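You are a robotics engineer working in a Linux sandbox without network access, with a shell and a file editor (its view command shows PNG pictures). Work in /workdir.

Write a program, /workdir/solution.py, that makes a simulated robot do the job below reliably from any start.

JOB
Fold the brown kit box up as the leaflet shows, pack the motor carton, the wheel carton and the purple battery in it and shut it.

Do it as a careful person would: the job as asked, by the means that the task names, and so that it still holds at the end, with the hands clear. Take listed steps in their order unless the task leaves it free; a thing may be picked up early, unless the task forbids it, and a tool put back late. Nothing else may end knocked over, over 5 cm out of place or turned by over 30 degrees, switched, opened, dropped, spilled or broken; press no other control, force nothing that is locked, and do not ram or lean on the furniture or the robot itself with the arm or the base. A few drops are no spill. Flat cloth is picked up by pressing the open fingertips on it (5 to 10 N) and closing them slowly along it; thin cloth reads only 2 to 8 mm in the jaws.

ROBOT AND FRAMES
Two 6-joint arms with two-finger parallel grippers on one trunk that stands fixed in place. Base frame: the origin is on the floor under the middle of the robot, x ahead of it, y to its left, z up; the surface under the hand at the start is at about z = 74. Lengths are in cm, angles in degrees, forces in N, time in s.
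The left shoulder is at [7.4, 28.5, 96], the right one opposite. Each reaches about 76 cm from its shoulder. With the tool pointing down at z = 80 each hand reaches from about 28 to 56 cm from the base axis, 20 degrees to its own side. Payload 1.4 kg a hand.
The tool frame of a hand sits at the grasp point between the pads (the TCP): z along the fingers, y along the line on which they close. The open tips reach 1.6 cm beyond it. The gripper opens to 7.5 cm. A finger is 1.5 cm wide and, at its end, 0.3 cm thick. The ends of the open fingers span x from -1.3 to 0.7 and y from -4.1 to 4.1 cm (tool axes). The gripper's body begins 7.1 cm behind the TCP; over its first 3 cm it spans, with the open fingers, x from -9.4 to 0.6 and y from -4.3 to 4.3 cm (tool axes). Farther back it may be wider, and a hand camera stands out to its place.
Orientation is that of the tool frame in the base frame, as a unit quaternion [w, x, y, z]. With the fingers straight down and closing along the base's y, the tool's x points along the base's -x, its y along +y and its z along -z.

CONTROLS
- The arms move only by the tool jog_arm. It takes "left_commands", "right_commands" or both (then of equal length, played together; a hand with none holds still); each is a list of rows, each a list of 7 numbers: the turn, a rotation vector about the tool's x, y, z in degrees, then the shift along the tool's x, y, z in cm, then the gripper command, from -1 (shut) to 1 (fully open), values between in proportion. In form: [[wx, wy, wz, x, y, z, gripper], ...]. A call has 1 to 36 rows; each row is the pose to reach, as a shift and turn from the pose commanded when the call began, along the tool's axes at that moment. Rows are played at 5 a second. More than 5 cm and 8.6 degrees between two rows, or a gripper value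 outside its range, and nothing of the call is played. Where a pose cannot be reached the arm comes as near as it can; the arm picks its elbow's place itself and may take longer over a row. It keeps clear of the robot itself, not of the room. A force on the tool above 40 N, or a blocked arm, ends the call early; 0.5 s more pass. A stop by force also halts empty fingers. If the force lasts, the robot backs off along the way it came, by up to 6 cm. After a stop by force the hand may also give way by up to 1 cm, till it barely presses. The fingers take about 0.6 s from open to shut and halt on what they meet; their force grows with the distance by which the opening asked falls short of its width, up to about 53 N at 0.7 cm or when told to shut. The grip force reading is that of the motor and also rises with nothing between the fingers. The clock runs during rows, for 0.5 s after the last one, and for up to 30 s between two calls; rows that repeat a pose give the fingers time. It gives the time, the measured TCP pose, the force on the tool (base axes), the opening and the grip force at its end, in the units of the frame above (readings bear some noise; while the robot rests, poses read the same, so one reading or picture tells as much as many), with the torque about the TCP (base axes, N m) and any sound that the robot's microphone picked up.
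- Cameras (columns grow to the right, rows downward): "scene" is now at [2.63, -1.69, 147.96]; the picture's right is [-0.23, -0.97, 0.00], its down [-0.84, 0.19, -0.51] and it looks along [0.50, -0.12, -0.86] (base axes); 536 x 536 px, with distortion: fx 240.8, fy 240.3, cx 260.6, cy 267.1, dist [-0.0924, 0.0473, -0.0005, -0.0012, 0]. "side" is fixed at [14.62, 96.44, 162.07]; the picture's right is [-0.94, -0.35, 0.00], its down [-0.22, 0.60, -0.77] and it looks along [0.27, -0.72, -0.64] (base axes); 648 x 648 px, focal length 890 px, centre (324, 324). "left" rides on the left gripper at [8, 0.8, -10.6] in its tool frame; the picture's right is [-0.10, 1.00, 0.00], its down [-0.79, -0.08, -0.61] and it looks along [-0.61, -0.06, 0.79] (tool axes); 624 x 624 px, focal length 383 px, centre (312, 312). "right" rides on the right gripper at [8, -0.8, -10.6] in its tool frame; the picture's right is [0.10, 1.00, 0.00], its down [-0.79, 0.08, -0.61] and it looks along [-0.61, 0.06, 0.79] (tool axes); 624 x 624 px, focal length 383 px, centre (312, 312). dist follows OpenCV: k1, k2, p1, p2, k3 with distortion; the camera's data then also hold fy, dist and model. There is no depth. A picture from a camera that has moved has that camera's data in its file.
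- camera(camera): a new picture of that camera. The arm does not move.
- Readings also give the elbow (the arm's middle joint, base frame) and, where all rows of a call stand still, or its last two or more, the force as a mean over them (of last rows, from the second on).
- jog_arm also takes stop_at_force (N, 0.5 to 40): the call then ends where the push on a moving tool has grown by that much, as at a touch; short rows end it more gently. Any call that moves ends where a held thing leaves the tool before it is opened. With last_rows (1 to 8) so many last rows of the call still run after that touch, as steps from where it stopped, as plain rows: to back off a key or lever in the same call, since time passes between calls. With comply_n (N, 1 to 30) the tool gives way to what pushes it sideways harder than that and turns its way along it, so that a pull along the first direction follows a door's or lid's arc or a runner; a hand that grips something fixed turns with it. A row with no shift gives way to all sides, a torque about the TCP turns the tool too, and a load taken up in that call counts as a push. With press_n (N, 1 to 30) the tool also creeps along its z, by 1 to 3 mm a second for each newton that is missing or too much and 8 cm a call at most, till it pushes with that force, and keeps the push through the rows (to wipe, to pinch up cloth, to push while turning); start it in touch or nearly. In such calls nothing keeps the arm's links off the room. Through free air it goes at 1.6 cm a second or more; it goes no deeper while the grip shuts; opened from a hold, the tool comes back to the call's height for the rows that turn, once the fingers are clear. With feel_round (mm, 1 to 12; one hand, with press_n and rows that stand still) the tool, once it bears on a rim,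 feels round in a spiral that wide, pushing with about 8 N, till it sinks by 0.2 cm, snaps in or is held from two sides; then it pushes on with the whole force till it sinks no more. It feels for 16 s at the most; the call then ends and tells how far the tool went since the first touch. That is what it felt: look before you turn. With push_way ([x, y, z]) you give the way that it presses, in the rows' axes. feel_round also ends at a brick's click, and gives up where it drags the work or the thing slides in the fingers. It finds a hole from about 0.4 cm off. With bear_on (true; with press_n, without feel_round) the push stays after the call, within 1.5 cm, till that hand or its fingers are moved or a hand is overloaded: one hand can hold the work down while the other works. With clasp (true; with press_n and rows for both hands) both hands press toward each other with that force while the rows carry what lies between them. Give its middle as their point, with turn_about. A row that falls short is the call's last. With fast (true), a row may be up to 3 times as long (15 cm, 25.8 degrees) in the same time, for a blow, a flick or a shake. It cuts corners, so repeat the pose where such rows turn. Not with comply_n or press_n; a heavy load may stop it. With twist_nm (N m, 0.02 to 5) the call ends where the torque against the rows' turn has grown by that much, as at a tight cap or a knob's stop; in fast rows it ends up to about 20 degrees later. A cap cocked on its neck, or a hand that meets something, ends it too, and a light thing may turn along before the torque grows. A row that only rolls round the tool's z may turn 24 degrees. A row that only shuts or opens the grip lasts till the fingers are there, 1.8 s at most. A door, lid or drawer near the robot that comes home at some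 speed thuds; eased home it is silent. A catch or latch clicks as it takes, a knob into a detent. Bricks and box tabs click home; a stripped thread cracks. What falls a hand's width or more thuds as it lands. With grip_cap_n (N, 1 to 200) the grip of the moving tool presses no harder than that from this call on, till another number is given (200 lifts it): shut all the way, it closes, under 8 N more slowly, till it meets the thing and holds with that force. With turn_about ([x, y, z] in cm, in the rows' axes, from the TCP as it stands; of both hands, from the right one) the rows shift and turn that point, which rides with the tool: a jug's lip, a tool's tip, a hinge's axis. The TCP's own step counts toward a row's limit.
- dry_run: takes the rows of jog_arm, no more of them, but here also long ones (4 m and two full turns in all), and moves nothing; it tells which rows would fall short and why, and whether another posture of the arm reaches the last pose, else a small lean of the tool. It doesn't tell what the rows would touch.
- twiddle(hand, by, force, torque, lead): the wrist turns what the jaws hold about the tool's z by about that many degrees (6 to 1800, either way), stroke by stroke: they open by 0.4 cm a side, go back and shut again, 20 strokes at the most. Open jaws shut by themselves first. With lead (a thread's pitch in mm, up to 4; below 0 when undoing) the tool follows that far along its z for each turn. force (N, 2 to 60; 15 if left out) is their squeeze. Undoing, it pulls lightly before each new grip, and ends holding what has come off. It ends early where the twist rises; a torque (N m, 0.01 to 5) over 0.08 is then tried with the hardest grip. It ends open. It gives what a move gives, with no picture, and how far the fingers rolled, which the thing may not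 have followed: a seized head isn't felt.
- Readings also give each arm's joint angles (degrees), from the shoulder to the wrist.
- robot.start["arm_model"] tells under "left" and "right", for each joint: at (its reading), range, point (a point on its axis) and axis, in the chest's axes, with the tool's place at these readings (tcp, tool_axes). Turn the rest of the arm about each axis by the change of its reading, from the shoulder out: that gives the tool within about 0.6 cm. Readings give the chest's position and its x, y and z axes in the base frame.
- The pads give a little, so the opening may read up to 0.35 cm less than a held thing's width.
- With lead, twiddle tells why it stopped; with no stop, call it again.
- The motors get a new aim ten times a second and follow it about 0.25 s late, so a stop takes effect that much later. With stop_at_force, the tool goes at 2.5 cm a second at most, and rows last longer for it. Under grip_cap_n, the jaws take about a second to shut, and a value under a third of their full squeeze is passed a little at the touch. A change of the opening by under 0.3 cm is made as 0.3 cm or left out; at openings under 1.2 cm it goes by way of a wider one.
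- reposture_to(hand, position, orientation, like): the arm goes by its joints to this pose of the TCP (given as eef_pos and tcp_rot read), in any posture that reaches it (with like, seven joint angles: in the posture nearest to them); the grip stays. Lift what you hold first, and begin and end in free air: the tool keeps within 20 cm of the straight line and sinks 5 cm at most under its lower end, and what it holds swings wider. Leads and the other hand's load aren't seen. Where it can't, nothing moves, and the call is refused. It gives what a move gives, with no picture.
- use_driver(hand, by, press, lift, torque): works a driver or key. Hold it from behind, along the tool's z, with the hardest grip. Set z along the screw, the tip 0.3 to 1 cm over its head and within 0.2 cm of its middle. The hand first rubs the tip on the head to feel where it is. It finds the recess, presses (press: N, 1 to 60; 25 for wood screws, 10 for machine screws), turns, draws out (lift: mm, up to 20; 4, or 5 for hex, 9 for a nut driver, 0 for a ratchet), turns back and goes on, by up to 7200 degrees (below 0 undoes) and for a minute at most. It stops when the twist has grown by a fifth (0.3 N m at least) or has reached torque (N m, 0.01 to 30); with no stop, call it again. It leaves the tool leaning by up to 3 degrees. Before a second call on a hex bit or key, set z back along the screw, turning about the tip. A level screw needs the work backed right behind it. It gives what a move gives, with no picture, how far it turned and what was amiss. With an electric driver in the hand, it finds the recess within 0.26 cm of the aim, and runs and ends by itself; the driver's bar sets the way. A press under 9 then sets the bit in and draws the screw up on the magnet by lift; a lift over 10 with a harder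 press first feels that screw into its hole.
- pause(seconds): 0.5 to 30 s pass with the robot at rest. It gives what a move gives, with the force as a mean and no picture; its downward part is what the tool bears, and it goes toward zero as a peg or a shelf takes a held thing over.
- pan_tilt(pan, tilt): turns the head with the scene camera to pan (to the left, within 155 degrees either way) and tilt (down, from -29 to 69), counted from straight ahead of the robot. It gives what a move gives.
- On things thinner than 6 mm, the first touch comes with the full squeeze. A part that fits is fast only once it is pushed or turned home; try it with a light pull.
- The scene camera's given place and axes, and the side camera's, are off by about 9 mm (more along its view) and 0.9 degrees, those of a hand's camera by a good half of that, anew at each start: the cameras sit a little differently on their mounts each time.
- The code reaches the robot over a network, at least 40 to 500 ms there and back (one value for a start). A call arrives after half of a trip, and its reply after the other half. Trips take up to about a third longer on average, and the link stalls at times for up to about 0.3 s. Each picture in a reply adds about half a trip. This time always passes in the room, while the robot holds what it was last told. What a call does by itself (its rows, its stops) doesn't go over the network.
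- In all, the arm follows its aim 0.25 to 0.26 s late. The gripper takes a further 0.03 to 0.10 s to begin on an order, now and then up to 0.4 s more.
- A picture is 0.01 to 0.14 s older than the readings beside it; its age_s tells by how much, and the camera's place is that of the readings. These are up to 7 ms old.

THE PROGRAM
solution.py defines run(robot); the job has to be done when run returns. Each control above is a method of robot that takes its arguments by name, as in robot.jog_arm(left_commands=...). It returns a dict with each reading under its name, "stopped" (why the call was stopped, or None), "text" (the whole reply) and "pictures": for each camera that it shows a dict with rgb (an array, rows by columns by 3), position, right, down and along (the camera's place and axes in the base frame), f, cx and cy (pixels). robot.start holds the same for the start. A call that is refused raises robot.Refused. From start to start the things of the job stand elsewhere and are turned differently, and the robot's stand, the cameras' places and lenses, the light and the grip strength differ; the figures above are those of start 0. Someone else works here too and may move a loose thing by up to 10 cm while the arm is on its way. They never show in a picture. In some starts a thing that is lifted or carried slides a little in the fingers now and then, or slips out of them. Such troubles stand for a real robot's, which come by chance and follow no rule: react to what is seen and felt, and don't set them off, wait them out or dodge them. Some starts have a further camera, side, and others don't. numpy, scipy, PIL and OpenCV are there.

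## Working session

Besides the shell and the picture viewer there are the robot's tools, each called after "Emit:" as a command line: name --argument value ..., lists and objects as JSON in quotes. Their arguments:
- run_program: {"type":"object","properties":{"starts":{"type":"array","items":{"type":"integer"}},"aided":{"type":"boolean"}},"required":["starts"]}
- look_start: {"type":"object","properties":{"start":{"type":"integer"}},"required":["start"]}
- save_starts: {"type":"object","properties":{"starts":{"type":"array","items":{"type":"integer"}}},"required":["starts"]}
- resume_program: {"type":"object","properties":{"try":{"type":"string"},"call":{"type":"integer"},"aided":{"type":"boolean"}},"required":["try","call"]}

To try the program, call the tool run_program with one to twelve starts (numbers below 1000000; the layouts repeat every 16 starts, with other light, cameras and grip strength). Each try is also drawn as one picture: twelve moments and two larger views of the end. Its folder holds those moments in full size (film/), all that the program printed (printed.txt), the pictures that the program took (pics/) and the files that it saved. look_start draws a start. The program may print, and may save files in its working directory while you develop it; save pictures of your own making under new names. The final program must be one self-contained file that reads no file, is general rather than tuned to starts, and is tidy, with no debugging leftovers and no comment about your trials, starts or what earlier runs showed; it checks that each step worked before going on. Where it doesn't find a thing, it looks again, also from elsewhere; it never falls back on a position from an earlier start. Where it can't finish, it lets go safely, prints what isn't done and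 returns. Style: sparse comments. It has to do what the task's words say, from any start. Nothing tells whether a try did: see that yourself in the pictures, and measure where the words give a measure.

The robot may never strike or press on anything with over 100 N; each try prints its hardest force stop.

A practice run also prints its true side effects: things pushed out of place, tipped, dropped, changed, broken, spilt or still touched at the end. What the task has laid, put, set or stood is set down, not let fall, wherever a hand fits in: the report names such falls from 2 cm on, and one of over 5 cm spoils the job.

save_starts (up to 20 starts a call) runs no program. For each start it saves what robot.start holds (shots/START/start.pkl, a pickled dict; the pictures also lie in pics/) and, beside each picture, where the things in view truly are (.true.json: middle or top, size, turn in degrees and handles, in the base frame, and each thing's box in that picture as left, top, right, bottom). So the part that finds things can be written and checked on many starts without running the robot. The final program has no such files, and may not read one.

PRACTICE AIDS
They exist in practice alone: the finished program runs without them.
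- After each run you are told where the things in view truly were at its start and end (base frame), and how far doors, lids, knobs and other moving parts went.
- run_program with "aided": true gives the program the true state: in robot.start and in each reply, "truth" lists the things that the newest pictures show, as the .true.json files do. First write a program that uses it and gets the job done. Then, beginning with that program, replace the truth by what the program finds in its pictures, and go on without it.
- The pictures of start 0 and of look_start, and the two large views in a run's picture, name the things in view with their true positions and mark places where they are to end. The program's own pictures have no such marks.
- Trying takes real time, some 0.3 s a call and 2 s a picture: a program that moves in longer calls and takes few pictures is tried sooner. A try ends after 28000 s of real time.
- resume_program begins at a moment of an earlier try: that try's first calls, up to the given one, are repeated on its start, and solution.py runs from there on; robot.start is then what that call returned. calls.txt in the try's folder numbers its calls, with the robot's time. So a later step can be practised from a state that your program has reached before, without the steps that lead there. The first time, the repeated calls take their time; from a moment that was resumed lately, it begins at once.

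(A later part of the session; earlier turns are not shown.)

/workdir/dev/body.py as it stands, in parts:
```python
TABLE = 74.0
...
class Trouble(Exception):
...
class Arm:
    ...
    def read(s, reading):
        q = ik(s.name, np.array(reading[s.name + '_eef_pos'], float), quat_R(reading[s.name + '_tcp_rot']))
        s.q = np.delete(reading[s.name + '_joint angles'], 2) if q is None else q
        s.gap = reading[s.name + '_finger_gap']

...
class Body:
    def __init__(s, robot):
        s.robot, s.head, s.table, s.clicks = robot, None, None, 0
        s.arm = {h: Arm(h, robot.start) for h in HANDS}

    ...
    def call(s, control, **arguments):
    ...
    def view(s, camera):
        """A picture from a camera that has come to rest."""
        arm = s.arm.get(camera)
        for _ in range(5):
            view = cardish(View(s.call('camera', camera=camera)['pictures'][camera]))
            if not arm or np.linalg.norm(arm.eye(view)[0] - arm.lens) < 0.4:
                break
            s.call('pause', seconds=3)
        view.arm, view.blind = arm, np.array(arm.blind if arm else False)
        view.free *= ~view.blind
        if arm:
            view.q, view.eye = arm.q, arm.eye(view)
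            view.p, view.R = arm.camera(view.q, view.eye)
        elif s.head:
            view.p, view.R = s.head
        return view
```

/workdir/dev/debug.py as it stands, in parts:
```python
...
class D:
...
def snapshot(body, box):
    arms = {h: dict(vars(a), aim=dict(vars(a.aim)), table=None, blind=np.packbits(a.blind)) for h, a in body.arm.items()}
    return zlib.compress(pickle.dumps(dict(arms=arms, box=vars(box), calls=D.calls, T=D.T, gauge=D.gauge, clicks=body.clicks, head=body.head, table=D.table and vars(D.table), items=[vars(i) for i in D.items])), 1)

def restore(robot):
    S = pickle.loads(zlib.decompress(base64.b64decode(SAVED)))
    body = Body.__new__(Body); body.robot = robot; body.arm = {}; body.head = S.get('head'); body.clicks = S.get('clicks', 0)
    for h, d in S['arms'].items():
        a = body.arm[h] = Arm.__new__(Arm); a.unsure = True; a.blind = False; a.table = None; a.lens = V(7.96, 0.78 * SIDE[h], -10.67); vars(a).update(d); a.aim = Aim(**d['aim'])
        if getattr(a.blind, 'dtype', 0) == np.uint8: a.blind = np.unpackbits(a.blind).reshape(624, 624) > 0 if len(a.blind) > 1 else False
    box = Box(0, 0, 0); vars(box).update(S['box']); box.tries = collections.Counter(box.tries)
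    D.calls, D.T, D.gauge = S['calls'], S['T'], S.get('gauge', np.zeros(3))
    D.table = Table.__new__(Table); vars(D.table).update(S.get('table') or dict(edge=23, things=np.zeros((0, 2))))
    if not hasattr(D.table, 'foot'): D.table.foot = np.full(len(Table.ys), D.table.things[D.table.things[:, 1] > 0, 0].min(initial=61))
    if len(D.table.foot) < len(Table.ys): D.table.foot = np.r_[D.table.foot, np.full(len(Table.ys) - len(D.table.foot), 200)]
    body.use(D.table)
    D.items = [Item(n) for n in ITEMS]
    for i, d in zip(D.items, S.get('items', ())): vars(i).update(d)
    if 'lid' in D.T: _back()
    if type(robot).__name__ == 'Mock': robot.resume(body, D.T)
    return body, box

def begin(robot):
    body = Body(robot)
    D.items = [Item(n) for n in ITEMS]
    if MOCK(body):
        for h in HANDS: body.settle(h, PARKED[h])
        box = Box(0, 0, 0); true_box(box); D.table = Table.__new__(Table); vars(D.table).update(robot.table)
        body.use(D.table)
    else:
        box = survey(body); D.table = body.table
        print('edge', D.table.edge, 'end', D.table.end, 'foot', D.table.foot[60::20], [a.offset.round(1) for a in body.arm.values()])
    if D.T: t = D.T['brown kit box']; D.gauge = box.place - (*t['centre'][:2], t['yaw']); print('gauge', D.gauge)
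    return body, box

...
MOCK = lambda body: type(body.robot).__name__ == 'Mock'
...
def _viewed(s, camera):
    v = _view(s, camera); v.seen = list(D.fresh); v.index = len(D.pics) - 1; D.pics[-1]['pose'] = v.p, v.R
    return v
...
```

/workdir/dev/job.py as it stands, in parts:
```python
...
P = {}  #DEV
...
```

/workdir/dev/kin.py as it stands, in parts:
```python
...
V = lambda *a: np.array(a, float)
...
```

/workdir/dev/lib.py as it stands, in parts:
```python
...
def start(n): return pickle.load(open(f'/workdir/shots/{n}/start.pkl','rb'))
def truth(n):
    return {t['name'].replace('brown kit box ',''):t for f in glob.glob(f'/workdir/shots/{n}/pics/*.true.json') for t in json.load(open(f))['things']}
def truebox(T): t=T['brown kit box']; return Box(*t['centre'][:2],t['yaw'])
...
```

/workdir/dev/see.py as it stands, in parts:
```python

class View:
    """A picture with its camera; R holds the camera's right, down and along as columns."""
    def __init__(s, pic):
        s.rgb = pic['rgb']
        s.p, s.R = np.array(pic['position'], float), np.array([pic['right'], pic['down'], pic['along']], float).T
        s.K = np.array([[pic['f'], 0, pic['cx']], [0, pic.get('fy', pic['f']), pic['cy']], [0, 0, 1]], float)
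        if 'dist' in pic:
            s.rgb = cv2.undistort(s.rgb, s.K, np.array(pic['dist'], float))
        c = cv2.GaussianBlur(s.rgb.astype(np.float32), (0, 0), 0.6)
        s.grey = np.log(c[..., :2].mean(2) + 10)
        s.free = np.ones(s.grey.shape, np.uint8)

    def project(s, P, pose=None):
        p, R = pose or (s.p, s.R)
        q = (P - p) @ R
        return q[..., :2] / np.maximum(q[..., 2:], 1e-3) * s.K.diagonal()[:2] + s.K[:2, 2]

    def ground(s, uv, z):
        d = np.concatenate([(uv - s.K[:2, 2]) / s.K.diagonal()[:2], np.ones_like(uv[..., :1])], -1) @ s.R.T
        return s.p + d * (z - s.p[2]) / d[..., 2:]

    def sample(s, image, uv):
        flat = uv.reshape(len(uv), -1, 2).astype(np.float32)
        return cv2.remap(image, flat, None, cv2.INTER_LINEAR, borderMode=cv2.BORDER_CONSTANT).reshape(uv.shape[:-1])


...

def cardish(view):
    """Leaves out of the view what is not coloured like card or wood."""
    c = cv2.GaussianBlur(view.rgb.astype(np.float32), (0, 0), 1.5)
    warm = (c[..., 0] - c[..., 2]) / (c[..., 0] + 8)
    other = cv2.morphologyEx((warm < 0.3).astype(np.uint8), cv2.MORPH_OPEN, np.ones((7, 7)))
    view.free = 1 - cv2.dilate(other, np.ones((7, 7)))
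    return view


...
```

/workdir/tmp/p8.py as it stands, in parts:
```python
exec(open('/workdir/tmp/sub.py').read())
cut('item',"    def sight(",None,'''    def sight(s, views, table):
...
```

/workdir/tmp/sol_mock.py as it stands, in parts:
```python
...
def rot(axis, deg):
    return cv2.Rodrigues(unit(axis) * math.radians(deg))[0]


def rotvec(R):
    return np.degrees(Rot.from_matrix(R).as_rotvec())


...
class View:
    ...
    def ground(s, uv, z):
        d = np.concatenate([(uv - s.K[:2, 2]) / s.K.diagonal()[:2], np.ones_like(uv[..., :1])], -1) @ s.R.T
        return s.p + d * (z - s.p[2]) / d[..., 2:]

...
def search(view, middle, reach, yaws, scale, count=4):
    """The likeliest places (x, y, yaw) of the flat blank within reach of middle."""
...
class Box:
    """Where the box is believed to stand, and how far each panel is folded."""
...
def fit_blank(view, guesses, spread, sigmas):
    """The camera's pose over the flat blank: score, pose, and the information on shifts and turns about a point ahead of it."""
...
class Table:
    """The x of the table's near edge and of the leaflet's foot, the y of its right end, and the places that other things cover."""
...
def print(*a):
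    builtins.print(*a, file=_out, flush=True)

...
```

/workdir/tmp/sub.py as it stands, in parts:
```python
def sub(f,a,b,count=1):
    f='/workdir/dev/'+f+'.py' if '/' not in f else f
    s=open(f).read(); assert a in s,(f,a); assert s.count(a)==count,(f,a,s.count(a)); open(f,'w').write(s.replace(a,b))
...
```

```bash
cd /workdir && cat dev/look.py dev/lib.py; cat tmp/t2.py tmp/t3.py; cat mocks.sh s.sh
```

```text
WAYS = 12


def line_maps(view):
    """Per direction, the log odds that an edge of the model belongs at each pixel: a tolerant map and a sharp one."""
    stroke, tolerances = (2.9, (6, 3)) if view.arm else (1.8, (2, 1))
    g = cv2.GaussianBlur(view.grey, (0, 0), 0.9)
    gx, gy, xx, xy, yy = (cv2.Sobel(g, -1, *d, ksize=3) for d in ((1, 0), (0, 1), (2, 0), (1, 1), (0, 2)))
    free, maps = view.free.astype(np.float32), np.zeros((2, WAYS, *g.shape), np.float16)
    blur = lambda a, sigma: cv2.blur(cv2.blur(a, (int(1.2 * sigma) * 2 + 1,) * 2), (int(1.2 * sigma) * 2 + 1,) * 2)
    cover = {sigma: blur(free, sigma) + 1e-3 for sigma in (16, *tolerances)}
    mean = lambda a, sigma: blur(a * free, sigma) / cover[sigma]
    u, v = np.mgrid[-5:6, -5:6][::-1]
    for k, way in enumerate(np.arange(WAYS) * np.pi / WAYS):
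        c, s = math.cos(way), math.sin(way)
        kernel = np.exp(-0.5 * ((u * c + v * s) / stroke) ** 2 - 0.5 * ((v * c - u * s) / 0.4) ** 2).astype(np.float32)
        kernel *= kernel > 0.1
        along = lambda a: cv2.filter2D(cv2.filter2D(a, -1, kernel), -1, kernel) / kernel.sum() ** 2
        strength = cv2.magnitude(along(c * gy - s * gx) / 2, np.maximum(along(s * s * xx - 2 * s * c * xy + c * c * yy), 0) * 1.5)
        strength = np.maximum(strength - 0.35 * abs(along(c * gx + s * gy)), 0) / 0.05
        odds = 1 - 1 / (1 + strength * strength * strength)
        usual = mean(odds, 16) + 0.08
        maps[:, k] = [np.log(0.45 + mean(odds, t) / usual) * free for t in tolerances]
    return maps


def lookup(view, maps, ends):
    """What the maps give for pieces of edge, from their two ends in the camera's frame."""
    a, b = (q[..., :2] / np.maximum(q[..., 2:], 1) * view.K.diagonal()[:2].astype(q.dtype) for q in ends)
    d, at = b - a, ((a + b) / 2 + view.K[:2, 2] + 0.5).astype(int)
    way = np.round(np.arctan2(d[..., 1], d[..., 0]) * (WAYS / np.pi)).astype(int) % WAYS
    within = ((at >= 0) & (at < maps.shape[:0:-1])).all(-1)
    at *= within[..., None]
    return maps[way, at[..., 1], at[..., 0]].astype(np.float32) * within * np.minimum(np.hypot(d[..., 0], d[..., 1]) / 11, 1)


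def pieces(angles):
    """The panels' frames, and the middle and half length of each piece of edge."""
    F, middles, halves = frames(angles), [], []
    shape = np.broadcast_shapes(*map(np.shape, angles.values()))
    for k, (R, t) in enumerate(F.values()):
        R = np.broadcast_to(R, shape + (3, 3)).swapaxes(-1, -2)
        middles.append(SITE_AT[SITE_PANEL == k] @ R + t[..., None, :])
        halves.append(SITE_HALF[SITE_PANEL == k] @ R)
    return F, np.concatenate(middles, -2), np.concatenate(halves, -2)


def rate(views, poses, angles, level):
    """How well the views show the box with these angles, which may be arrays of guesses."""
    F, P, half = pieces(angles)
    fit = sum((lookup(v, v.maps[level], [(P + s * half - p) @ R for s in (-1, 1)]) * ~hidden(F, p, P)).sum(-1) for v, (p, R) in zip(views, poses))
    return fit + 20 * np.minimum(P[..., 2].min(-1) + 0.5, 0)


def sweep(views, box, reach, step, turns, level, count=1):
    """The likeliest places of the box around its present one."""
    F, P, half = pieces(box.angles)
    axis = np.arange(-reach, reach + 0.01, step)
    shifts = np.array(list(itertools.product(axis, axis, [0])))
    fits = np.zeros((len(turns), len(shifts)))
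    for view in views:
        shown = np.flatnonzero(~hidden(F, box.local(view.p), P))[::1 + (len(shifts) > 200)]
        for fit, turn in zip(fits, turns):
            b = box.moved(*(box.place + (0, 0, turn)), box.tilt)
            ends = [((P[shown] + s * half[shown]) @ b.R.T + b.o - view.p) @ view.R for s in (-1, 1)]
            fit += lookup(view, view.maps[level], [q.astype(np.float32) + (shifts @ view.R).astype(np.float32)[:, None] for q in ends]).sum(1)
    places = (box.place + shifts + np.reshape(turns, (-1, 1, 1)) * Z).reshape(-1, 3)
    fits, best = fits.ravel(), []
    for _ in range(count):
        best.append(places[fits.argmax()])
        fits[(abs(places - best[-1]) < (2.5, 2.5, 7)).all(1)] = -np.inf
    return best


RANGES = {'side': (0, 126), 'ear': (-56, 126), 'front wall': (0, 91), 'wall top': (0, 91), 'inner wall': (0, 101),
          'back wall': (-8, 91), 'lid': (-20, 97), 'flap': (-56, 121), 'wing': (-8, 121)}
RANGES = {n: next(r for k, r in RANGES.items() if n.endswith(k)) for n in NAMES[1:]}


def seen_from(views, box):
    return [(box.local(v.p), box.R.T @ v.R) for v in views]


def surprise(expected, angles):
    """The cost of angles that lie far from all that are expected."""
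    values, weight = expected
    return weight * np.log1p((np.abs(np.subtract.outer(angles, values)).min(-1) / 7) ** 2)


def bend(views, box, expected, level):
    """Tries each crease over its whole range, and chained ones in pairs; an angle that is not expected has to show clearly."""
    poses = seen_from(views, box)
    pairs = [p for p in (('back wall', 'lid'), ('front wall', 'wall top'), ('wall top', 'inner wall')) if set(p) <= set(expected) and not level]
    for names in pairs + [(n,) for n in expected]:
        axes = [np.arange(*RANGES[n], 6 if len(names) == 2 else 4 - level) for n in names]
        if len(names) == 2:
            axes = [a[surprise(expected[n], a) < 5.6] for a, n in zip(axes, names)]
        guesses = dict(zip(names, (g.ravel() for g in np.meshgrid(*(np.r_[a, box.angles[n]] for a, n in zip(axes, names))))))
        fit = rate(views, poses, {**box.angles, **guesses}, level) - sum(surprise(expected[n], a) for n, a in guesses.items())
        box.angles.update({n: a[fit.argmax()] for n, a in guesses.items()})


def polish(views, box, loose, sigmas):
    """Fits place and angles to the edges, allowing for small errors in the cameras' poses. Returns the edges' scores."""
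    n = 3 + len(loose)

    def state(x):
        b = box.moved(*x[:3], box.tilt)
        return ([(p + d[:3], R @ turned(d[3:])) for (p, R), d in zip(seen_from(views, b), x[n:].reshape(-1, 6))],
                {**box.angles, **dict(zip(loose, x[3:]))})
    x = np.r_[box.place, [box.angles[k] for k in loose], np.zeros(6 * len(views))]
    spread = np.concatenate([(1, 1, 3), [3] * len(loose), *[np.repeat((0.15 if v.arm else 0.3, 0.3), 3) for v in views]])
    x, info, _, scores = refine(views, state, x, spread, sigmas)
    box.move(*x[:3], box.tilt)
    box.angles.update(zip(loose, x[3:]))
    return scores


def perceive(views, box, expected, reach=12, turn=15):
    """The state of the box that fits the views best, searched for around the given one, and how well its edges show."""
    for v in views:
        v.maps = line_maps(v)
    found = []
    for place in sweep(views, box, reach, 1.0, np.arange(-turn, turn + 1, 3), 0, 2):
        b = box.moved(*place)
        b.move(*sweep(views, b, 1.5, 0.5, np.arange(-3, 3.1, 1.5), 0)[0])
        bend(views, b, expected, 0)
        b.move(*sweep(views, b, 0.75, 0.25, np.arange(-2, 2.1, 1), 1)[0])
        found.append((rate(views, seen_from(views, b), b.angles, 1) - sum(surprise(e, b.angles[n]) for n, e in expected.items()), len(found), b))
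    b = max(found)[2]
    bend(views, b, expected, 1)
    for v in views:
        del v.maps
    return b, np.concatenate(polish(views, b, list(expected), (4, 3, 2, 1.5, 1))).mean()


def expectations(box, before, trouble):
    """For each crease that can move: its angles before and after the step, and how much it takes to believe another."""
    loose = [n for n in box.angles if ('lid' not in n if before['inner wall'] < 85 else n not in LOCKED)]
    return {n: ((before[n], box.angles[n]), 1.5 if before[n] != box.angles[n] else 2.5 if trouble else 4.5) for n in loose}


def overlook(box, hand, x=-7):
    """A place above the box from which the hand's camera looks along it."""
    height = max(TABLE + 20, box.outline()[:, 2].max() + 7) if hand == 'left' else TABLE + 20
    y = box.place[1] + 17 * SIDE[hand] + 2 + 10 * (hand == 'left' and x > 0 and box.angles['inner wall'] > 85)
    return Aim((min(box.place[0] + x, 47 + 2 * SIDE[hand]), y, height), tool(V(0.1, 0, -1), V(x / 50, SIDE[hand], 0)), OPEN)


def take_views(body, box, stations):
    low = {h: arm.aim.eased() for h, arm in body.arm.items() if arm.aim.p[2] < TABLE + 9}
    if low:
        body.go(**{h: aim.shifted(0, 3 * SIDE[h], TABLE + 10 - aim.p[2]) for h, aim in low.items()})
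    views = []
    for x in stations:
        body.swing(**{h: overlook(box, h, x) for h in HANDS})
        views += [body.view(camera) for camera in HANDS + ('scene',) * (not views)]
    return views


def look(body, box, before, trouble):
    """Brings the belief about the box up to date. Where it fits poorly or stands far off, the hands look again from elsewhere."""
    expected = expectations(box, before, trouble)
    for stations, reach, turn in ((5, -7), 12, 15), ((3, -4), 14, 36), ((7, -9), 24, 72):
        try:
            views = take_views(body, box, stations)
        except Trouble as why:
            print(f'look: {why}')
            body.recover()
            continue
        found, quality = perceive(views, box, expected, reach, turn)
        note_look(body, box, found, quality, views)  #DEV
        near = not off(found, box.place, 5, 12)
        if quality > 0.7:
            box.move(*found.place)
            box.angles = found.angles
        if quality > (0.95 if reach < 13 else 0.7) and (near or reach > 20):
            return views
        expected = {n: ((*values, box.angles[n]), min(weight, 1.5)) for n, (values, weight) in expected.items()}
    raise Trouble('the box could not be made out')
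import sys; sys.path.insert(0,'/workdir/dev')
import sys,pickle,json,glob,os,time
for _f in ('kin','model','see','body','sight','look','item','job'): exec(open(f'/workdir/dev/{_f}.py').read())
note_item=note_look=lambda *a: None
np.set_printoptions(suppress=True,linewidth=200,precision=2)
def draw(view,pose,angles,scores=None,edges=None,k=1):
    im=cv2.resize(view.rgb[...,::-1],None,fx=k,fy=k,interpolation=cv2.INTER_CUBIC).copy()
    e=Edges(view,pose,angles,2); sc=e.score(np.zeros(len(e.ids)))
    for p,s in zip(e.uv,sc): cv2.circle(im,(int((p[0]+.5)*k*8-4),int((p[1]+.5)*k*8-4)),10,(0,255,0) if s>0.3 else (0,0,255) if s<-0.3 else (0,255,255),-1,cv2.LINE_AA,3)
    return im
def grid(ims,cols,sz=None,out='/workdir/tmp/a.png'):
    ims=[cv2.resize(i,(sz,sz),interpolation=cv2.INTER_AREA) if sz else i for i in ims]
    while len(ims)%cols: ims.append(ims[0]*0)
    cv2.imwrite(out,np.vstack([np.hstack(ims[i:i+cols]) for i in range(0,len(ims),cols)]))
def start(n): return pickle.load(open(f'/workdir/shots/{n}/start.pkl','rb'))
def truth(n):
    return {t['name'].replace('brown kit box ',''):t for f in glob.glob(f'/workdir/shots/{n}/pics/*.true.json') for t in json.load(open(f))['things']}
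def truebox(T): t=T['brown kit box']; return Box(*t['centre'][:2],t['yaw'])
def loadpic(f):
    d=json.load(open(f.replace('.png','.json'))); d['rgb']=cv2.imread(f)[...,::-1].copy(); return d
def fill(T):
    """True angles of all panels, with parents derived from their children."""
    t=T['brown kit box']; tilt=t['tilt'] if t['tilt']>1.5 else 0
    c,s=math.cos(math.radians(tilt)),math.sin(math.radians(tilt))
    b=Box(*(V(*t['centre'])+rot(Z,t['yaw'])@V(0,8.8*(1-c)+0.15*s,0))[:2],t['yaw'],tilt); A={}
    for n in NAMES[1:]:
        if n in T and 'now' in T[n]: A[n]=T[n]['now']
    for side,sg in (('left',-1),('right',1)):
        for e in (' front ear',' back ear'):
            if side+' side' not in A and side+e in T:
                q=b.local(V(*T[side+e]['pivot'])); a=V(*T[side+e]['axis'])@b.R; a*=np.sign(a[0]*(q[0]-sg*9.15)+a[2]*(q[2]-0.15))
                A[side+' side']=math.degrees(math.atan2(a[2],sg*a[0]))
    return b,A
def load(run):
    d=sorted(glob.glob(f'/workdir/runs/{run}*'))[0]; L,P,K=pickle.load(open(d+'/log.pkl','rb'))
    for p in P:
        if 'at' in p:
            with open(d+'/pics.pkl','rb') as f: f.seek(p['at']); p['pic'],b=pickle.load(f)
            p['pic']['rgb']=cv2.imdecode(p['pic']['rgb'],1); p['blind']=np.unpackbits(b).reshape(624,624)>0 if len(b)>1 else False
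    return L,P,K
def looks(run):
    L,P,K=load(run); out=[]
    for k in K:
        views=[]
        for i in k['pics']:
            v=View(P[i]['pic']); v.p,v.R=P[i]['pose']; v=cardish(v); v.free*=~np.array(P[i].get('blind',False)); v.cam=P[i]['cam']; views.append(v)
        box=Box(0,0,0); vars(box).update(k['box']); out.append(dict(k,views=views,box=box))
    return out
def case(f):
    k=pickle.load(open(f if '/' in f else glob.glob(f'/workdir/tmp/set/*{f}*')[0],'rb')); views=[]
    for p in k['pics']:
        v=View(p['pic']); v.p,v.R=p['pose']; v=cardish(v); v.cam=p['cam']; v.arm=None if v.cam=='scene' else v.cam
        v.blind=np.unpackbits(p['blind']).reshape(624,624)>0 if len(p['blind'])>1 else np.zeros(v.free.shape,bool)
        v.free*=~v.blind; views.append(v)
        v.stroke,v.tolerances,v.error=(4,(6,3),(0.15,0.3)) if v.arm else (2.5,(2,1),(0.3,0.3))
    k['views']=views
    for key in ('pred','before'):
        b=Box(0,0,0); vars(b).update(k[key]); k[key]=b
    t=k['true']=k['pred'].moved(*k['place']); t.angles.update(k['angles'])
    return k
SHORT = {n: ''.join(w[0] for w in n.split()).upper() for n in NAMES}; SHORT.update({'lid': 'LID', 'lid flap': 'FLAP'})
exec(open('/workdir/dev/lib.py').read())
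rows={c:[] for c in ('scene','left','right')}
for n in sorted(int(d) for d in os.listdir('/workdir/shots') if d.isdigit()):
    st=start(n); T=truth(n); b=truebox(T); out=[n]
    g=np.array([(u,v,CARD) for u in np.arange(-8,8.1,1) for v in np.arange(-16,30,1)])@b.R.T+b.o
    for c in rows:
        v=View(st['pictures'][c]); uv=v.project(g).astype(int); H=v.rgb.shape[0]
        ok=(uv>=0).all(1)&(uv[:,0]<H)&(uv[:,1]<(H if c=='scene' else 240))
        px=v.rgb[uv[ok,1],uv[ok,0]].astype(float)
        px=px[(px[:,0]>60)&(px[:,0]-px[:,2]>0.15*px[:,0])] if len(px) else px
        grip=np.median(v.rgb[480:600,200:420].reshape(-1,3).astype(float),0) if c!='scene' else np.ones(3)
        if len(px)>20:
            m=np.median(px,0); rows[c].append((n,m[0],m[1]/m[0],m[2]/m[0],grip[1]/grip[0],grip[2]/grip[0],grip[0]))
for c,r in rows.items():
    r=np.array(r); print(c,len(r)); print(np.percentile(r[:,1:],[0,5,25,50,75,95,100],axis=0).round(2)); print(r[np.argsort(-r[:,3])[:4]].round(2))
    if c!='scene': print('ratio to grip',np.percentile(r[:,2:4]/r[:,4:6],[0,5,50,95,100],axis=0).round(2))
exec(open('/workdir/dev/lib.py').read())
exec(open('/workdir/dev/pack.py').read())
import zlib
S=pickle.loads(zlib.decompress(pickle.load(open('/workdir/runs/138_start45/cps.pkl','rb'))[381]))
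a=Arm.__new__(Arm); vars(a).update(S['arms']['right']); a.aim=Aim(**a.aim)
print(a.offset)
it=Item('motor carton'); it.foot=V(24.5,-20.3,74.3); it.yaw=26
for quarter,tilt,side in itertools.product(range(4),(8,15,22,29,36),(0,18,-18)):
    g=item_grip(it.foot,it.yaw+90*quarter,tilt,5.6,side)
    if a.room(g)>1:
        b=a.bulk(g); gaps=np.minimum(*(np.linalg.norm(np.maximum(beyond, 0), axis=1) for beyond in (b[:, ::2] - STAND, abs(b[:, :2]) - MAST)))-BULK
        print(quarter,tilt,side,round(a.room(g)),round(a.margin(g)),round(a.margin(g.shifted(8*Z))),gaps.argmin(),b[gaps.argmin()].round(1))
#!/bin/bash
one() { n=$1; { echo -n "== $n "; OMP_NUM_THREADS=1 OPENBLAS_NUM_THREADS=1 python3 dev/mock.py $n 2>&1 | cut -c1-150; grep -o 'wing place.*\]\|over 1..' tmp/mock$n/out.txt | uniq | tr '\n' ';'; echo; } | sed 's/arms.sent.plate.table.joint.endlag.items//' > tmp/m_$n.txt; }
export -f one; L=${@:-0 1 2 3 4 5 6 7 8 9 10 11 12 13 14 15}
cp solution.py tmp/sol_mock.py; export SOL=/workdir/tmp/sol_mock.py
echo $L | tr ' ' '\n' | xargs -P 2 -I{} bash -c 'one {}'
for n in $L; do cat tmp/m_$n.txt; done > tmp/m.txt; grep -v '  near' tmp/m.txt | cut -c1-230
#!/usr/bin/env python3
# s.sh RUNPREFIX…: one line per run with the steps, then the unusual lines
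import sys,glob,re
for pre in sys.argv[1:]:
  for d in sorted(glob.glob(f'/workdir/runs/{pre}*'),key=lambda d:(d.split('_')[0],int(d.split('start')[1]))):
    try: L=open(d+'/out.txt').read().split('\n')
    except: continue
    steps=[];odd=[]
    for l in L:
        if l.startswith('## '):
            w=l.split('[')[0].split(); steps.append((''.join(x[0] for x in w[2:]) if len(w)>3 else w[2],w[1]))
        elif '!!' in l:
            if 'left the tool' not in l and 'click' not in l: odd.append(l.strip()[:150])
        elif l.startswith('FAILED') or re.match(r'[a-z ]+: ',l): odd.append(f'({steps[-1][1] if steps else 0}) '+l[:150])
        elif 'ERR' in l: odd.append(l[:110])
    seen=set(); out=[]
    for n,c in steps:
        out.append(n+('@'+c if n in seen or n=='sl' or n=='rf' else '')); seen.add(n)
    print(d.split('/')[-1],' '.join(out))
    for o in odd: print('     ',o)
```

```bash
cd /workdir && cat tmp/sub.py && cat > tmp/p1.py <<'EOF'
exec(open('/workdir/tmp/sub.py').read())
sub('dev/see.py','''def cardish(view):
    """Leaves out of the view what is not coloured like card or wood."""
''','''def balance(view):
    """The gains that undo the camera's colour cast, from the card and wood in the middle of the table."""
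    uv = view.project(np.array(list(itertools.product(np.arange(30, 50, 0.5), np.arange(-8, 30, 0.5), [TABLE]))))
    colours = np.transpose([view.sample(view.rgb[..., k], uv) for k in range(3)])
    colours = colours[colours[:, 0] > 0]
    if not len(colours):
        raise Trouble('the table does not show')
    usual = np.median(colours[colours[:, 0] > 0.6 * np.percentile(colours[:, 0], 80)], 0) + 1
    return usual[0] * WOOD / usual


def cardish(view, gains):
    """Corrects the view's colours, and leaves out what is not coloured like card or wood."""
    view.rgb = cv2.transform(view.rgb, np.diag(gains))
''')
sub('dev/body.py','''        s.robot, s.head, s.table, s.clicks = robot, None, None, 0
''','''        s.robot, s.head, s.table, s.clicks, s.gains = robot, None, None, 0, {}
''')
sub('dev/body.py','''            view = cardish(View(s.call('camera', camera=camera)['pictures'][camera]))
''','''            view = View(s.call('camera', camera=camera)['pictures'][camera])
''')
sub('dev/body.py','''        view.arm, view.blind = arm, np.array(arm.blind if arm else False)
''','''        if camera not in s.gains:
            s.gains[camera] = balance(view)
        cardish(view, s.gains[camera])
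        view.arm, view.blind = arm, np.array(arm.blind if arm else False)
''')
sub('dev/see.py','''
class View:''','''
WOOD = V(1, 0.78, 0.52)


class View:''')
sub('dev/debug.py',"clicks=body.clicks, head=body.head,","clicks=body.clicks, head=body.head, gains=body.gains,")
sub('dev/debug.py',"body.clicks = S.get('clicks', 0)","body.clicks = S.get('clicks', 0); body.gains = S.get('gains', {c: np.ones(3) for c in ('left', 'right', 'scene')})")
sub('dev/debug.py',"    body = Body(robot)\n    D.items","    body = Body(robot)\n    if MOCK(body): body.gains = {c: np.ones(3) for c in ('left', 'right', 'scene')}\n    D.items")
sub('dev/debug.py',"D.pics[-1]['pose'] = v.p, v.R","D.pics[-1]['pose'] = v.p, v.R; D.pics[-1]['gains'] = s.gains[camera]")
sub('dev/lib.py',"v=cardish(v); v.free*=~np.array","v=cardish(v,P[i].get('gains',np.ones(3))); v.free*=~np.array")
sub('dev/lib.py',"v=cardish(v); v.cam=p['cam']; v.arm","v=cardish(v,np.ones(3)); v.cam=p['cam']; v.arm")
EOF
python3 tmp/p1.py; head -30 dev/kin.py; tail -5 dev/model.py; cat dev/mock.py | head -120
```

```text
def sub(f,a,b,count=1):
    f='/workdir/dev/'+f+'.py' if '/' not in f else f
    s=open(f).read(); assert a in s,(f,a); assert s.count(a)==count,(f,a,s.count(a)); open(f,'w').write(s.replace(a,b))
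def cut(f,a,b,new):
    f='/workdir/dev/'+f+'.py' if '/' not in f else f
    s=open(f).read(); i=s.index(a); j=s.index(b,i+1) if b else len(s); open(f,'w').write(s[:i]+new+s[j:])
import collections
import contextlib
import itertools
import math
import re

import cv2
import numpy as np
from scipy.fft import fft2, ifft2
from scipy.optimize import least_squares, minimize
from scipy.spatial.transform import Rotation as Rot

X, Y, Z = np.eye(3)
DOWN = np.diag([-1.0, 1.0, -1.0])
HANDS = ('left', 'right')
SIDE = {'left': 1.0, 'right': -1.0}
LIMITS = np.array([[-148, 173], [-56, 118], [35, 175], [-88, 88], [2, 178], [-118, 118]], float)
V = lambda *a: np.array(a, float)


def quat_R(q):
    return Rot.from_quat([q[1], q[2], q[3], q[0]]).as_matrix()


def R_quat(R):
    q = Rot.from_matrix(R).as_quat()
    return [float(v) for v in (q[3], q[0], q[1], q[2])]


def unit(v):
        cut = (s > 0) & ((1 - s) * far > slack) & (abs(q[..., 2] - CARD / 2) > 0.2)
        if cut.any():
            cut[cut] = inside(PANELS[n][2], e[cut][:, :2] + (q[cut] - e[cut])[:, :2] * s[cut][:, None])
        out = out | cut
    return out
import sys, json, glob, os, runpy, pickle
sys.path.insert(0,'/workdir/dev')
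from kin import *
import coll
class Mock:
    body=None
    class Refused(Exception): pass
    def __init__(s, n):
        s.start=pickle.load(open(f'/workdir/shots/{n}/start.pkl','rb'))
        T={}
        for f in glob.glob(f'/workdir/shots/{n}/pics/*.true.json'):
            for t in json.load(open(f))['things']: T[t['name']]=t
        if len(sys.argv)>4: T['brown kit box']['centre'][:2]=map(float,sys.argv[2:4]); T['brown kit box']['yaw']=float(sys.argv[4])
        s.start['truth']=list(T.values()); s.trace=[]; s.near={}
        t=T['blue parts tray']; g=np.array([(a,b,0) for a in np.arange(-5.75,6,.5) for b in np.arange(-12,12.1,.5)])@rot(Z,t['yaw']).T+t['centre']
        far=[67,66,61,60.5,54,70,66,59.5,49,51,58,58.5,62,52,70,68][n%16]
        s.table=dict(edge=[26,27,26.5,22,22,31,30,22,22,22,22,22.3,22,22,29.5,24.5][n%16],end=[-50,-41,-43,-50,-41,-48,-44,-53,-48,-39,-54,-45,-50,-50,-44,-50][n%16],foot=np.where(abs(np.arange(-62,66,.5)-13)<22,far,999.),things=np.vstack([g[:,:2],[(far,y) for y in range(-8,36)]]))
        s.items=[T[k]['centre'] for k in ('motor carton','wheel carton','purple battery')]
        s.cur=dict(s.start,text='clock: 0'); s.P={h:(np.array(s.start[h+'_eef_pos']),quat_R(s.start[h+'_tcp_rot'])) for h in HANDS}
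    def resume(s, body, T):
        s.cur['truth']=[t for t in T.values() if 'name' in t]
        for h,a in body.arm.items(): s.P[h]=fk(h,a.sent); s.put(h,*fk(h,a.q))
    def put(s,h,p,R): s.cur[h+'_eef_pos']=list(p); s.cur[h+'_tcp_rot']=R_quat(R)
    def reposture_to(s,hand,position,orientation):
        s.P[hand]=np.array(position),quat_R(orientation); s.put(hand,*s.P[hand]); return dict(s.cur)
    def jog_arm(s, left_commands=None, right_commands=None, **kw):
        if 'part' not in sys._getframe(3).f_locals: return dict(s.cur)
        part=sys._getframe(3).f_locals['part']; hands=sys._getframe(3).f_locals['hands']; body=sys._getframe(3).f_locals['s']
        f=sys._getframe(3); 
        while f.f_code.co_name in ('play','go','swing','<lambda>','push','land','leave'): f=f.f_back
        for row in part:
            Q={h:(row[hands.index(h)][0],row[hands.index(h)][2]) if h in hands else (body.arm[h].sent,body.arm[h].aim) for h in HANDS}
            A={h:ik(h,Q[h][1].tcp,Q[h][1].R) for h in HANDS}; g={h:Q[h][1].gap for h in HANDS}
            v=[coll.apart(A['left'],A['right'],*g.values()),coll.apart(Q['left'][0],Q['right'][0],*g.values()),min(min(coll.plate(h,A[h],g[h]),coll.plate(h,Q[h][0],g[h])) for h in HANDS),min(coll.floor(h,A[h],g[h]) for h in HANDS),min(body.arm[h].room(Q[h][1]) for h in HANDS),0,coll.items(A['right'],g['right'],s.items) if f.f_code.co_name not in ('pack','approach') else 9]
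            k=f"""{f.f_globals['D'].step}/{f.f_code.co_name}:{f.f_lineno}:{f.f_locals.get("side",f.f_locals.get("name",""))}"""; s.near[k]=np.minimum(s.near.get(k,99),v)
        off=np.max([abs(r[0]-body.arm[h].joints(r[2])) for row in part for h,r in zip(hands,row)],0); s.near[k][5]=min(s.near[k][5],-max(np.linalg.norm(rotvec(fk(h,r[0])[1].T@fk(h,body.arm[h].joints(r[2]))[1])) for h,r in zip(hands,part[-1])))
        if os.environ.get('OFF') and off.max()>9: print(sys._getframe(1).f_globals['D'].calls+1,k,off.round(0),np.max([np.linalg.norm(fk(h,r[0])[0]-fk(h,body.arm[h].joints(r[2]))[0]) for row in part for h,r in zip(hands,row)]).round(1))
        for row in part: s.trace.append({h:(dict(vars(row[hands.index(h)][2])) if h in hands else dict(vars(body.arm[h].aim))) for h in HANDS})
        for h,rows in (('left',left_commands),('right',right_commands)):
            if rows is None: continue
            assert 1<=len(rows)<=36
            p0,R0=s.P[h]; pp,Rp=p0,R0
            for row in rows:
                R=R0@turned(row[:3]); p=p0+R0@row[3:6]
                k=3 if kw.get('fast') else 1
                assert np.linalg.norm(p-pp)<=5*k and np.linalg.norm(rotvec(R.T@Rp))<=8.6*k, ('row too long',np.linalg.norm(p-pp),np.linalg.norm(rotvec(R.T@Rp)))
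                pp,Rp=p,R
            s.P[h]=(p,R); s.put(h,*fk(h,body.arm[h].joints(part[-1][hands.index(h)][2]))); s.cur[h+'_finger_gap']=(rows[-1][6]+1)*3.75 or (f.f_locals['width'] if f.f_code.co_name=='pack' else 0.9 if h=='right' and (f.f_code.co_name=='holding' or s.cur[h+'_finger_gap']==0.9) else 0.2)
        if f.f_code.co_name in ('shut_lid','press_lid') and 'left' in hands and part[-1][hands.index('left')][2].F[2]<-9: s.put('left',*fk('left',body.arm['left'].joints(part[-1][hands.index('left')][2].shifted(-1.5*Z))))
        s.cur['clock']+=len(part)*0.2+0.7
        if f.f_code.co_name=='seat_tabs': body.clicks=2
        return dict(s.cur)
    def camera(s,camera):
        pic=dict(s.start['pictures'][camera]); pic['rgb']=pic['rgb'][:16,:16]
        if camera in HANDS: pic['position']=s.cur[camera+'_eef_pos']+quat_R(s.cur[camera+'_tcp_rot'])@V(7.96,.78*SIDE[camera],-10.67)
        return dict(text='',pictures={camera:pic},truth=s.cur['truth'])
    def pause(s,seconds): return s.cur
    def pan_tilt(s,**k): return s.cur
if __name__=='__main__':
    os.makedirs(d:=f'/workdir/tmp/mock{sys.argv[1]}',exist_ok=True); os.chdir(d)
    m=Mock(int(sys.argv[1])); runpy.run_path(os.environ.get('SOL','/workdir/solution.py'))['run'](m); pickle.dump(m.trace,open('trace.pkl','wb'))
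    bad=[l for l in open('out.txt') if 'FAILED' in l or 'cannot' in l or 'missed' in l or 'no room' in l or 'out of' in l][:3]
    print(bad or 'mock ok', round(m.cur['clock']))
    for k,v in m.near.items():
        if (v<(2,1.5,1,0.5,4,-18,0.5)).any(): print('  near',k,'arms/sent/plate/table/joint/endlag/items',v.round(1))
```

```bash
cd /workdir && cat > tmp/t4.py <<'EOF'
exec(open('/workdir/dev/lib.py').read())
part=int(sys.argv[1])
for n in sorted(int(d) for d in os.listdir('/workdir/shots') if d.isdigit()):
    if n%2!=part: continue
    st=start(n); T=truth(n); b=truebox(T)
    v=View(st['pictures']['scene']); g=balance(v); cardish(v,g); v.arm=None
    guesses = search(v, V(42, 8, TABLE), 26, np.arange(-180, 180, 2), 3)
    fit = fit_blank(v, guesses, V(3, 3, 1, 0.7, 0.7, 3), (2, 1.5, 1, 1))
    gs=[balance(View(st['pictures'][h])).round(2)[1:] if 1 else 0 for h in ('left',)]
    if not fit: print(n,'NONE',g); continue
    p,R=fit[1]; yaw = rotvec(v.R @ R.T)[2]; aside = rot(Z, yaw) @ (p - R[:, 2] * p[2] / R[2, 2])
    box=Box(*(v.ground(v.K[:2, 2], TABLE) - aside)[:2], yaw); t=Table(v,box)
    d=box.place-b.place; d[2]=(d[2]+180)%360-180
    print(n%16,n,g.round(2)[1:],gs,'err',d.round(1),len(fit[0]),fit[0].mean().round(2),'edge',t.edge,'end',t.end,'foot',t.foot[150],len(t.things))
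EOF
(OMP_NUM_THREADS=1 python3 tmp/t4.py 0 > tmp/t4a.txt 2>&1 &  OMP_NUM_THREADS=1 python3 tmp/t4.py 1 > tmp/t4b.txt 2>&1; wait); cat tmp/t4a.txt tmp/t4b.txt | sort -n -k1 -k2 | sed 's/array//g' | cut -c1-130
```

```text
0 0 [1.   1.01] [([1.03, 1.05])] err [ 0.5  0.8 -0.3] 217 0.97 edge 26.0 end -52.5 foot 68.5 2986
0 16 [0.98 0.98] [([0.97, 0.95])] err [ 1.4 -1.4 -0.5] 184 1.33 edge 27.0 end -55.5 foot 200.0 1977
0 32 [1.   1.03] [([0.98, 1.  ])] err [-0.1  0.6 -1.4] 225 1.3 edge 25.5 end -51.5 foot 68.5 1479
0 48 [0.87 0.78] [([0.95, 0.89])] err [-0.1  0.9 -0.5] 228 1.05 edge 25.5 end -52.0 foot 200.0 2922
0 64 [1.01 0.95] [([0.99, 0.9 ])] err [-0.9  0.1 -1. ] 253 1.38 edge 25.5 end -52.0 foot 200.0 2722
0 80 [1. 1.] [([1.01, 1.02])] err [-0.4  1.5  0.1] 198 1.0 edge 25.5 end -51.0 foot 200.0 3445
1 1 [0.99 1.01] [([1.03, 1.05])] err [ 1.8 -0.2 -0.1] 162 1.13 edge 26.75 end -42.5 foot 200.0 1451
1 17 [1.02 1.01] [([1.  , 0.97])] err [-0.3 -2.3 -1.3] 239 1.12 edge 25.25 end -45.5 foot 66.5 1670
1 33 [1.02 1.  ] [([0.99, 0.96])] err [ 0.8  0.2 -0.8] 177 1.29 edge 26.5 end -42.5 foot 200.0 2684
1 49 [1.04 1.07] [([0.99, 0.99])] err [ 0.5 -0.1 -0.1] 237 1.27 edge 26.0 end -44.0 foot 67.5 1421
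1 65 [0.99 0.93] [([1.  , 0.97])] err [ 1.7  1.  -0.9] 217 1.08 edge 27.25 end -42.0 foot 200.0 1827
1 81 [1.   1.02] [([0.99, 1.03])] err [-1.5 -0.5  0. ] 190 1.28 edge 24.0 end -45.0 foot 66.0 1238
2 2 [0.94 0.92] [([0.97, 0.93])] err [ 0.7 -0.1  0.1] 205 1.33 edge 26.5 end -42.5 foot 200.0 1727
2 34 [0.98 0.96] [([1.01, 1.02])] err [2.4 0.2 0.1] 179 1.09 edge 27.25 end -43.5 foot 200.0 1799
2 50 [0.97 0.93] [([1.03, 1.05])] err [1.5 0.2 0.6] 234 1.04 edge 26.75 end -43.5 foot 200.0 1491
2 66 [0.98 1.02] [([0.97, 0.98])] err [-0.2 -0.3 -0.2] 234 1.04 edge 25.5 end -43.5 foot 200.0 1773
2 82 [0.97 0.95] [([1.02, 1.02])] err [0.7 2.3 1. ] 208 1.1 edge 26.25 end -40.5 foot 200.0 1877
3 3 [1.01 1.05] [([1.04, 1.08])] err [ 1.1 -0.1 -0.8] 248 1.44 edge 22.0 end -53.5 foot 61.0 4434
3 19 [0.98 0.92] [([0.99, 0.96])] err [ 0.4 -1.1 -0.7] 243 1.32 edge 22.0 end -55.5 foot 60.0 4599
3 35 [0.99 0.93] [([0.95, 0.89])] err [1.6 1.2 0.3] 271 1.22 edge 22.5 end -51.0 foot 200.0 2612
3 51 [0.97 0.91] [([0.9 , 0.82])] err [-0.7 -0.2 -1.4] 238 1.29 edge 22.0 end -52.5 foot 58.5 5824
3 67 [0.99 0.96] [([1.04, 1.08])] err [ 0.8 -0.8 -0.6] 246 1.36 edge 22.0 end -54.0 foot 60.5 5033
3 83 [1.02 1.  ] [([1.05, 1.06])] err [ 0.3 -0.4 -0.5] 244 0.99 edge 22.0 end -53.5 foot 200.0 3758
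4 4 [0.99 0.98] [([0.99, 0.97])] err [ 0.  -1.6  1.5] 261 0.86 edge 22.0 end -44.5 foot 200.0 3299
4 20 [0.97 0.98] [([0.98, 0.98])] err [ 2.7 -0.5  1. ] 242 1.07 edge 23.0 end -44.0 foot 61.5 4505
4 36 [1.02 1.02] [([0.94, 0.9 ])] err [-0.7 -0.7  0.2] 267 1.08 edge 22.0 end -43.5 foot 75.5 3399
4 52 [1.01 1.01] [([1.02, 1.02])] err [0.3 1.8 0.8] 249 1.21 edge 22.0 end -40.5 foot 200.0 3333
4 68 [1.09 1.12] [([1.04, 1.07])] err [-0.3 -0.7  1.3] 264 1.12 edge 22.0 end -43.5 foot 200.0 2950
4 84 [1.01 0.98] [([0.99, 0.92])] err [-1.1 -0.2  0.4] 254 1.03 edge 22.0 end -42.0 foot 200.0 4408
5 5 [0.99 0.95] [([1.05, 1.03])] err [-0.3 -0.8 -0.7] 162 1.4 edge 30.5 end -49.5 foot 200.0 2791
5 21 [0.98 0.94] [([0.95, 0.89])] err [-1.4  1.2  0.3] 175 1.19 edge 29.25 end -47.0 foot 200.0 3017
5 37 [1.01 0.98] [([0.95, 0.92])] err [-0.2 -0.4 -0.7] 226 1.22 edge 30.0 end -49.5 foot 200.0 1856
5 53 [0.98 0.85] [([0.97, 0.91])] err [-0.1  1.2 -0.4] 233 1.36 edge 30.5 end -46.5 foot 200.0 1693
5 69 [0.92 0.85] [([0.95, 0.92])] err [-0.8  0.7 -0.4] 157 1.41 edge 30.25 end -46.0 foot 68.5 2981
5 85 [0.96 0.91] [([0.89, 0.81])] err [ 0.7  0.8 -0.6] 106 1.13 edge 31.25 end -48.0 foot 200.0 2950
6 6 [1.03 0.99] [([1.06, 1.04])] err [-0.8 -0.3  0.4] 231 1.19 edge 30.0 end -42.5 foot 200.0 2261
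6 22 [0.97 0.98] [([0.96, 0.95])] err [0.9 1.  0.9] 231 1.27 edge 31.5 end -42.5 foot 200.0 1375
6 38 [0.97 0.95] [([0.99, 0.93])] err [ 1.5 -0.  -0.7] 211 1.08 edge 29.0 end -43.5 foot 200.0 1814
6 54 [1.03 1.01] [([1.  , 0.96])] err [ 0.2  1.2 -0.3] 181 1.4 edge 31.0 end -42.0 foot 200.0 1990
6 70 [1.08 1.09] [([0.97, 0.95])] err [ 1.  -0.2 -0.4] 138 1.23 edge 32.0 end -43.0 foot 72.0 3091
6 86 [0.98 0.98] [([1.01, 1.01])] err [-0.4 -1.2  0.2] 216 1.36 edge 30.25 end -44.5 foot 200.0 1295
7 7 [1.01 1.  ] [([1.05, 1.06])] err [0.8 0.8 0.7] 221 1.24 edge 22.0 end -56.0 foot 67.0 4162
7 23 [0.99 0.95] [([1.04, 1.04])] err [-0.4  0.3 -0.2] 243 1.13 edge 22.0 end -57.0 foot 200.0 3408
7 55 [0.99 0.94] [([1.02, 1.02])] err [ 0.   0.9 -0.5] 234 1.26 edge 22.0 end -58.5 foot 200.0 4056
7 71 [0.99 0.97] [([0.97, 0.96])] err [ 0.3 -1.3  0.3] 217 0.86 edge 22.0 end -60.0 foot 60.5 4138
7 87 [0.96 0.89] [([0.99, 0.95])] err [ 1.2 -0.4  0.2] 227 1.1 edge 22.0 end -58.5 foot 61.0 5527
8 8 [0.99 1.02] [([0.99, 0.99])] err [ 1.8 -0.   0.1] 276 1.0 edge 22.0 end -47.5 foot 200.0 3773
8 24 [0.94 0.9 ] [([0.98, 0.97])] err [-0.2  1.   0.3] 250 1.21 edge 22.0 end -47.5 foot 66.0 3892
8 40 [1.01 1.06] [([1.  , 1.03])] err [ 1.  -0.9  0. ] 256 1.2 edge 22.0 end -50.0 foot 200.0 3538
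8 56 [1.04 1.12] [([1.05, 1.09])] err [-0.4 -0.6  0.7] 284 1.22 edge 22.0 end -49.0 foot 200.0 3524
8 72 [1.02 0.98] [([1.02, 0.96])] err [ 2.  -1.1 -0.1] 285 1.12 edge 22.0 end -49.5 foot 200.0 3467
8 88 [1.02 1.01] [([0.99, 0.95])] err [0.2 0.9 0.7] 260 0.94 edge 22.0 end -46.5 foot 64.5 5364
9 9 [0.96 0.92] [([1.16, 1.2 ])] err [ 0.3 -0.3 -0.2] 240 1.07 edge 22.0 end -42.5 foot 64.0 3535
9 25 [0.99 0.99] [([1.01, 1.  ])] err [ 1.4 -0.7  0.4] 258 1.14 edge 22.0 end -45.0 foot 55.5 2684
9 41 [1.01 1.02] [([0.99, 0.99])] err [-0.6 -0.1 -0.2] 236 1.11 edge 22.0 end -43.5 foot 53.5 2983
9 57 [1.06 1.12] [([1.02, 1.04])] err [-0.5 -0.  -0. ] 247 1.06 edge 22.0 end -42.5 foot 53.5 2933
9 73 [1.02 1.01] [([1.  , 0.98])] err [-0.5 -0.2  0.8] 225 0.95 edge 22.0 end -43.5 foot 70.0 2596
9 89 [1.05 1.07] [([1.  , 0.98])] err [-1.2 -1.9 -1. ] 214 1.29 edge 22.0 end -45.0 foot 200.0 3900
10 10 [1.06 1.06] [([1.03, 1.03])] err [-0.1 -0.8  0.3] 216 0.92 edge 22.0 end -54.5 foot 56.5 4530
10 26 [1.02 1.  ] [([1.03, 1.02])] err [-0.2  1.5  1.7] 249 1.05 edge 22.0 end -51.0 foot 57.5 3736
10 42 [1.03 1.05] [([0.99, 1.  ])] err [-0.4  0.1  0.6] 230 0.91 edge 22.0 end -52.0 foot 63.0 5326
10 58 [1.02 1.02] [([1.01, 1.02])] err [-0.   1.8  0.3] 237 1.16 edge 22.0 end -50.0 foot 200.0 5011
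10 74 [1.   0.98] [([1.05, 1.05])] err [0.2 0.4 0.4] 230 1.13 edge 22.0 end -53.0 foot 58.5 3978
10 90 [0.98 0.99] [([1.02, 1.05])] err [-1.6 -0.3  0.8] 208 1.22 edge 22.0 end -53.5 foot 55.5 5982
11 11 [1.05 1.06] [([1.05, 1.07])] err [ 1.4  2.3 -0.5] 235 1.27 edge 22.25 end -45.0 foot 64.0 3886
11 27 [1.02 1.05] [([1.  , 1.02])] err [-0.8  1.4  0. ] 233 1.16 edge 22.0 end -46.0 foot 200.0 3440
11 43 [0.99 0.96] [([0.98, 0.92])] err [ 0.  -0.6 -1. ] 235 1.19 edge 22.0 end -49.0 foot 58.5 5987
11 59 [1.02 1.03] [([0.99, 1.  ])] err [ 1.4 -0.9  0.1] 244 1.09 edge 22.0 end -50.5 foot 200.0 2930
11 75 [0.96 0.9 ] [([1.  , 0.99])] err [-0.2 -0.1  0.1] 238 1.01 edge 22.0 end -48.5 foot 61.0 3951
11 91 [1.03 1.03] [([1.02, 1.02])] err [ 0.6 -1.5 -0.3] 287 1.16 edge 22.0 end -49.5 foot 200.0 2159
12 12 [0.99 0.99] [([1.  , 1.04])] err [-0.  -0.7  0. ] 215 1.09 edge 22.0 end -54.0 foot 62.5 3461
12 28 [0.97 0.95] [([0.98, 1.  ])] err [ 1.4 -0.1  0.7] 195 1.19 edge 22.0 end -53.0 foot 62.5 3892
12 44 [0.96 0.93] [([0.98, 0.96])] err [0.6 0.5 0.3] 217 1.42 edge 22.0 end -52.5 foot 200.0 3104
12 60 [0.97 0.94] [([0.98, 0.95])] err [-0.8  0.  -0.1] 199 1.11 edge 22.0 end -53.0 foot 200.0 2281
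12 76 [1.   1.02] [([1.07, 1.16])] err [-1.2 -0.7  0.2] 230 0.92 edge 22.0 end -53.5 foot 200.0 2933
12 92 [1.04 1.09] [([1.01, 0.97])] err [0.6 0.4 0.4] 199 1.06 edge 22.0 end -52.0 foot 61.5 4106
13 13 [1.   0.99] [([0.98, 0.96])] err [ 1.   0.5 -0.4] 193 0.89 edge 22.0 end -50.0 foot 57.5 5061
13 29 [1.01 1.08] [([1.02, 1.06])] err [0.  1.6 0.6] 207 1.12 edge 22.0 end -50.0 foot 73.0 3355
13 45 [1.01 1.02] [([1.03, 1.05])] err [ 1.2 -0.2  1.1] 212 0.93 edge 22.0 end -53.0 foot 59.5 4407
13 61 [0.99 1.04] [([1.01, 1.03])] err [-0.9  1.   0.8] 242 0.94 edge 22.0 end -52.5 foot 66.0 3854
13 77 [1.03 1.05] [([1.02, 1.07])] err [-0.2 -0.6 -0.4] 199 1.17 edge 22.0 end -54.0 foot 56.5 6667
13 93 [1.03 1.03] [([1.01, 0.98])] err [ 0.8 -0.1  0.1] 223 1.09 edge 22.0 end -53.0 foot 73.5 3751
14 NONE [1.   0.97 0.92]
14 30 [0.95 0.9 ] [([0.96, 0.94])] err [ 0.5 -0.1 -1.5] 203 1.15 edge 30.75 end -44.0 foot 200.0 1648
14 46 [0.98 0.91] [([0.97, 0.9 ])] err [ 0.7 -0.3 -1. ] 218 1.33 edge 31.75 end -43.0 foot 72.5 1051
14 62 [1.02 1.05] [([1.01, 1.  ])] err [-0.3  1.7  0.3] 141 1.28 edge 30.5 end -40.5 foot 200.0 2119
14 94 [0.96 0.91] [([0.98, 0.93])] err [-0.2  0.5  0.3] 159 1.34 edge 30.25 end -42.0 foot 200.0 1866
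15 15 [0.94 0.88] [([0.93, 0.85])] err [-2.   1.6 -0.3] 181 1.29 edge 24.25 end -54.5 foot 200.0 3113
15 31 [1.01 0.96] [([0.99, 0.99])] err [-1.7  1.2  0.5] 210 1.17 edge 24.0 end -57.0 foot 68.0 4519
15 47 [0.99 0.95] [([1.  , 0.99])] err [1.1 0.7 0.6] 206 1.01 edge 26.75 end -57.5 foot 64.0 3820
15 63 [1.01 1.03] [([0.95, 0.91])] err [ 1.8 -0.9  0.1] 223 1.21 edge 27.75 end -59.0 foot 74.5 2244
15 79 [0.99 0.98] [([0.98, 0.95])] err [-1.2 -0.1  0.3] 219 1.07 edge 25.0 end -56.5 foot 60.5 4772
15 95 [0.93 0.84] [([0.9 , 0.83])] err [ 2.  -1.  -0.5] 206 1.27 edge 27.75 end -59.5 foot 66.0 3012
18 NONE [1.   0.96 0.94]
39 NONE [1.   0.97 0.92]
78 NONE [1.   0.93 0.9 ]
```

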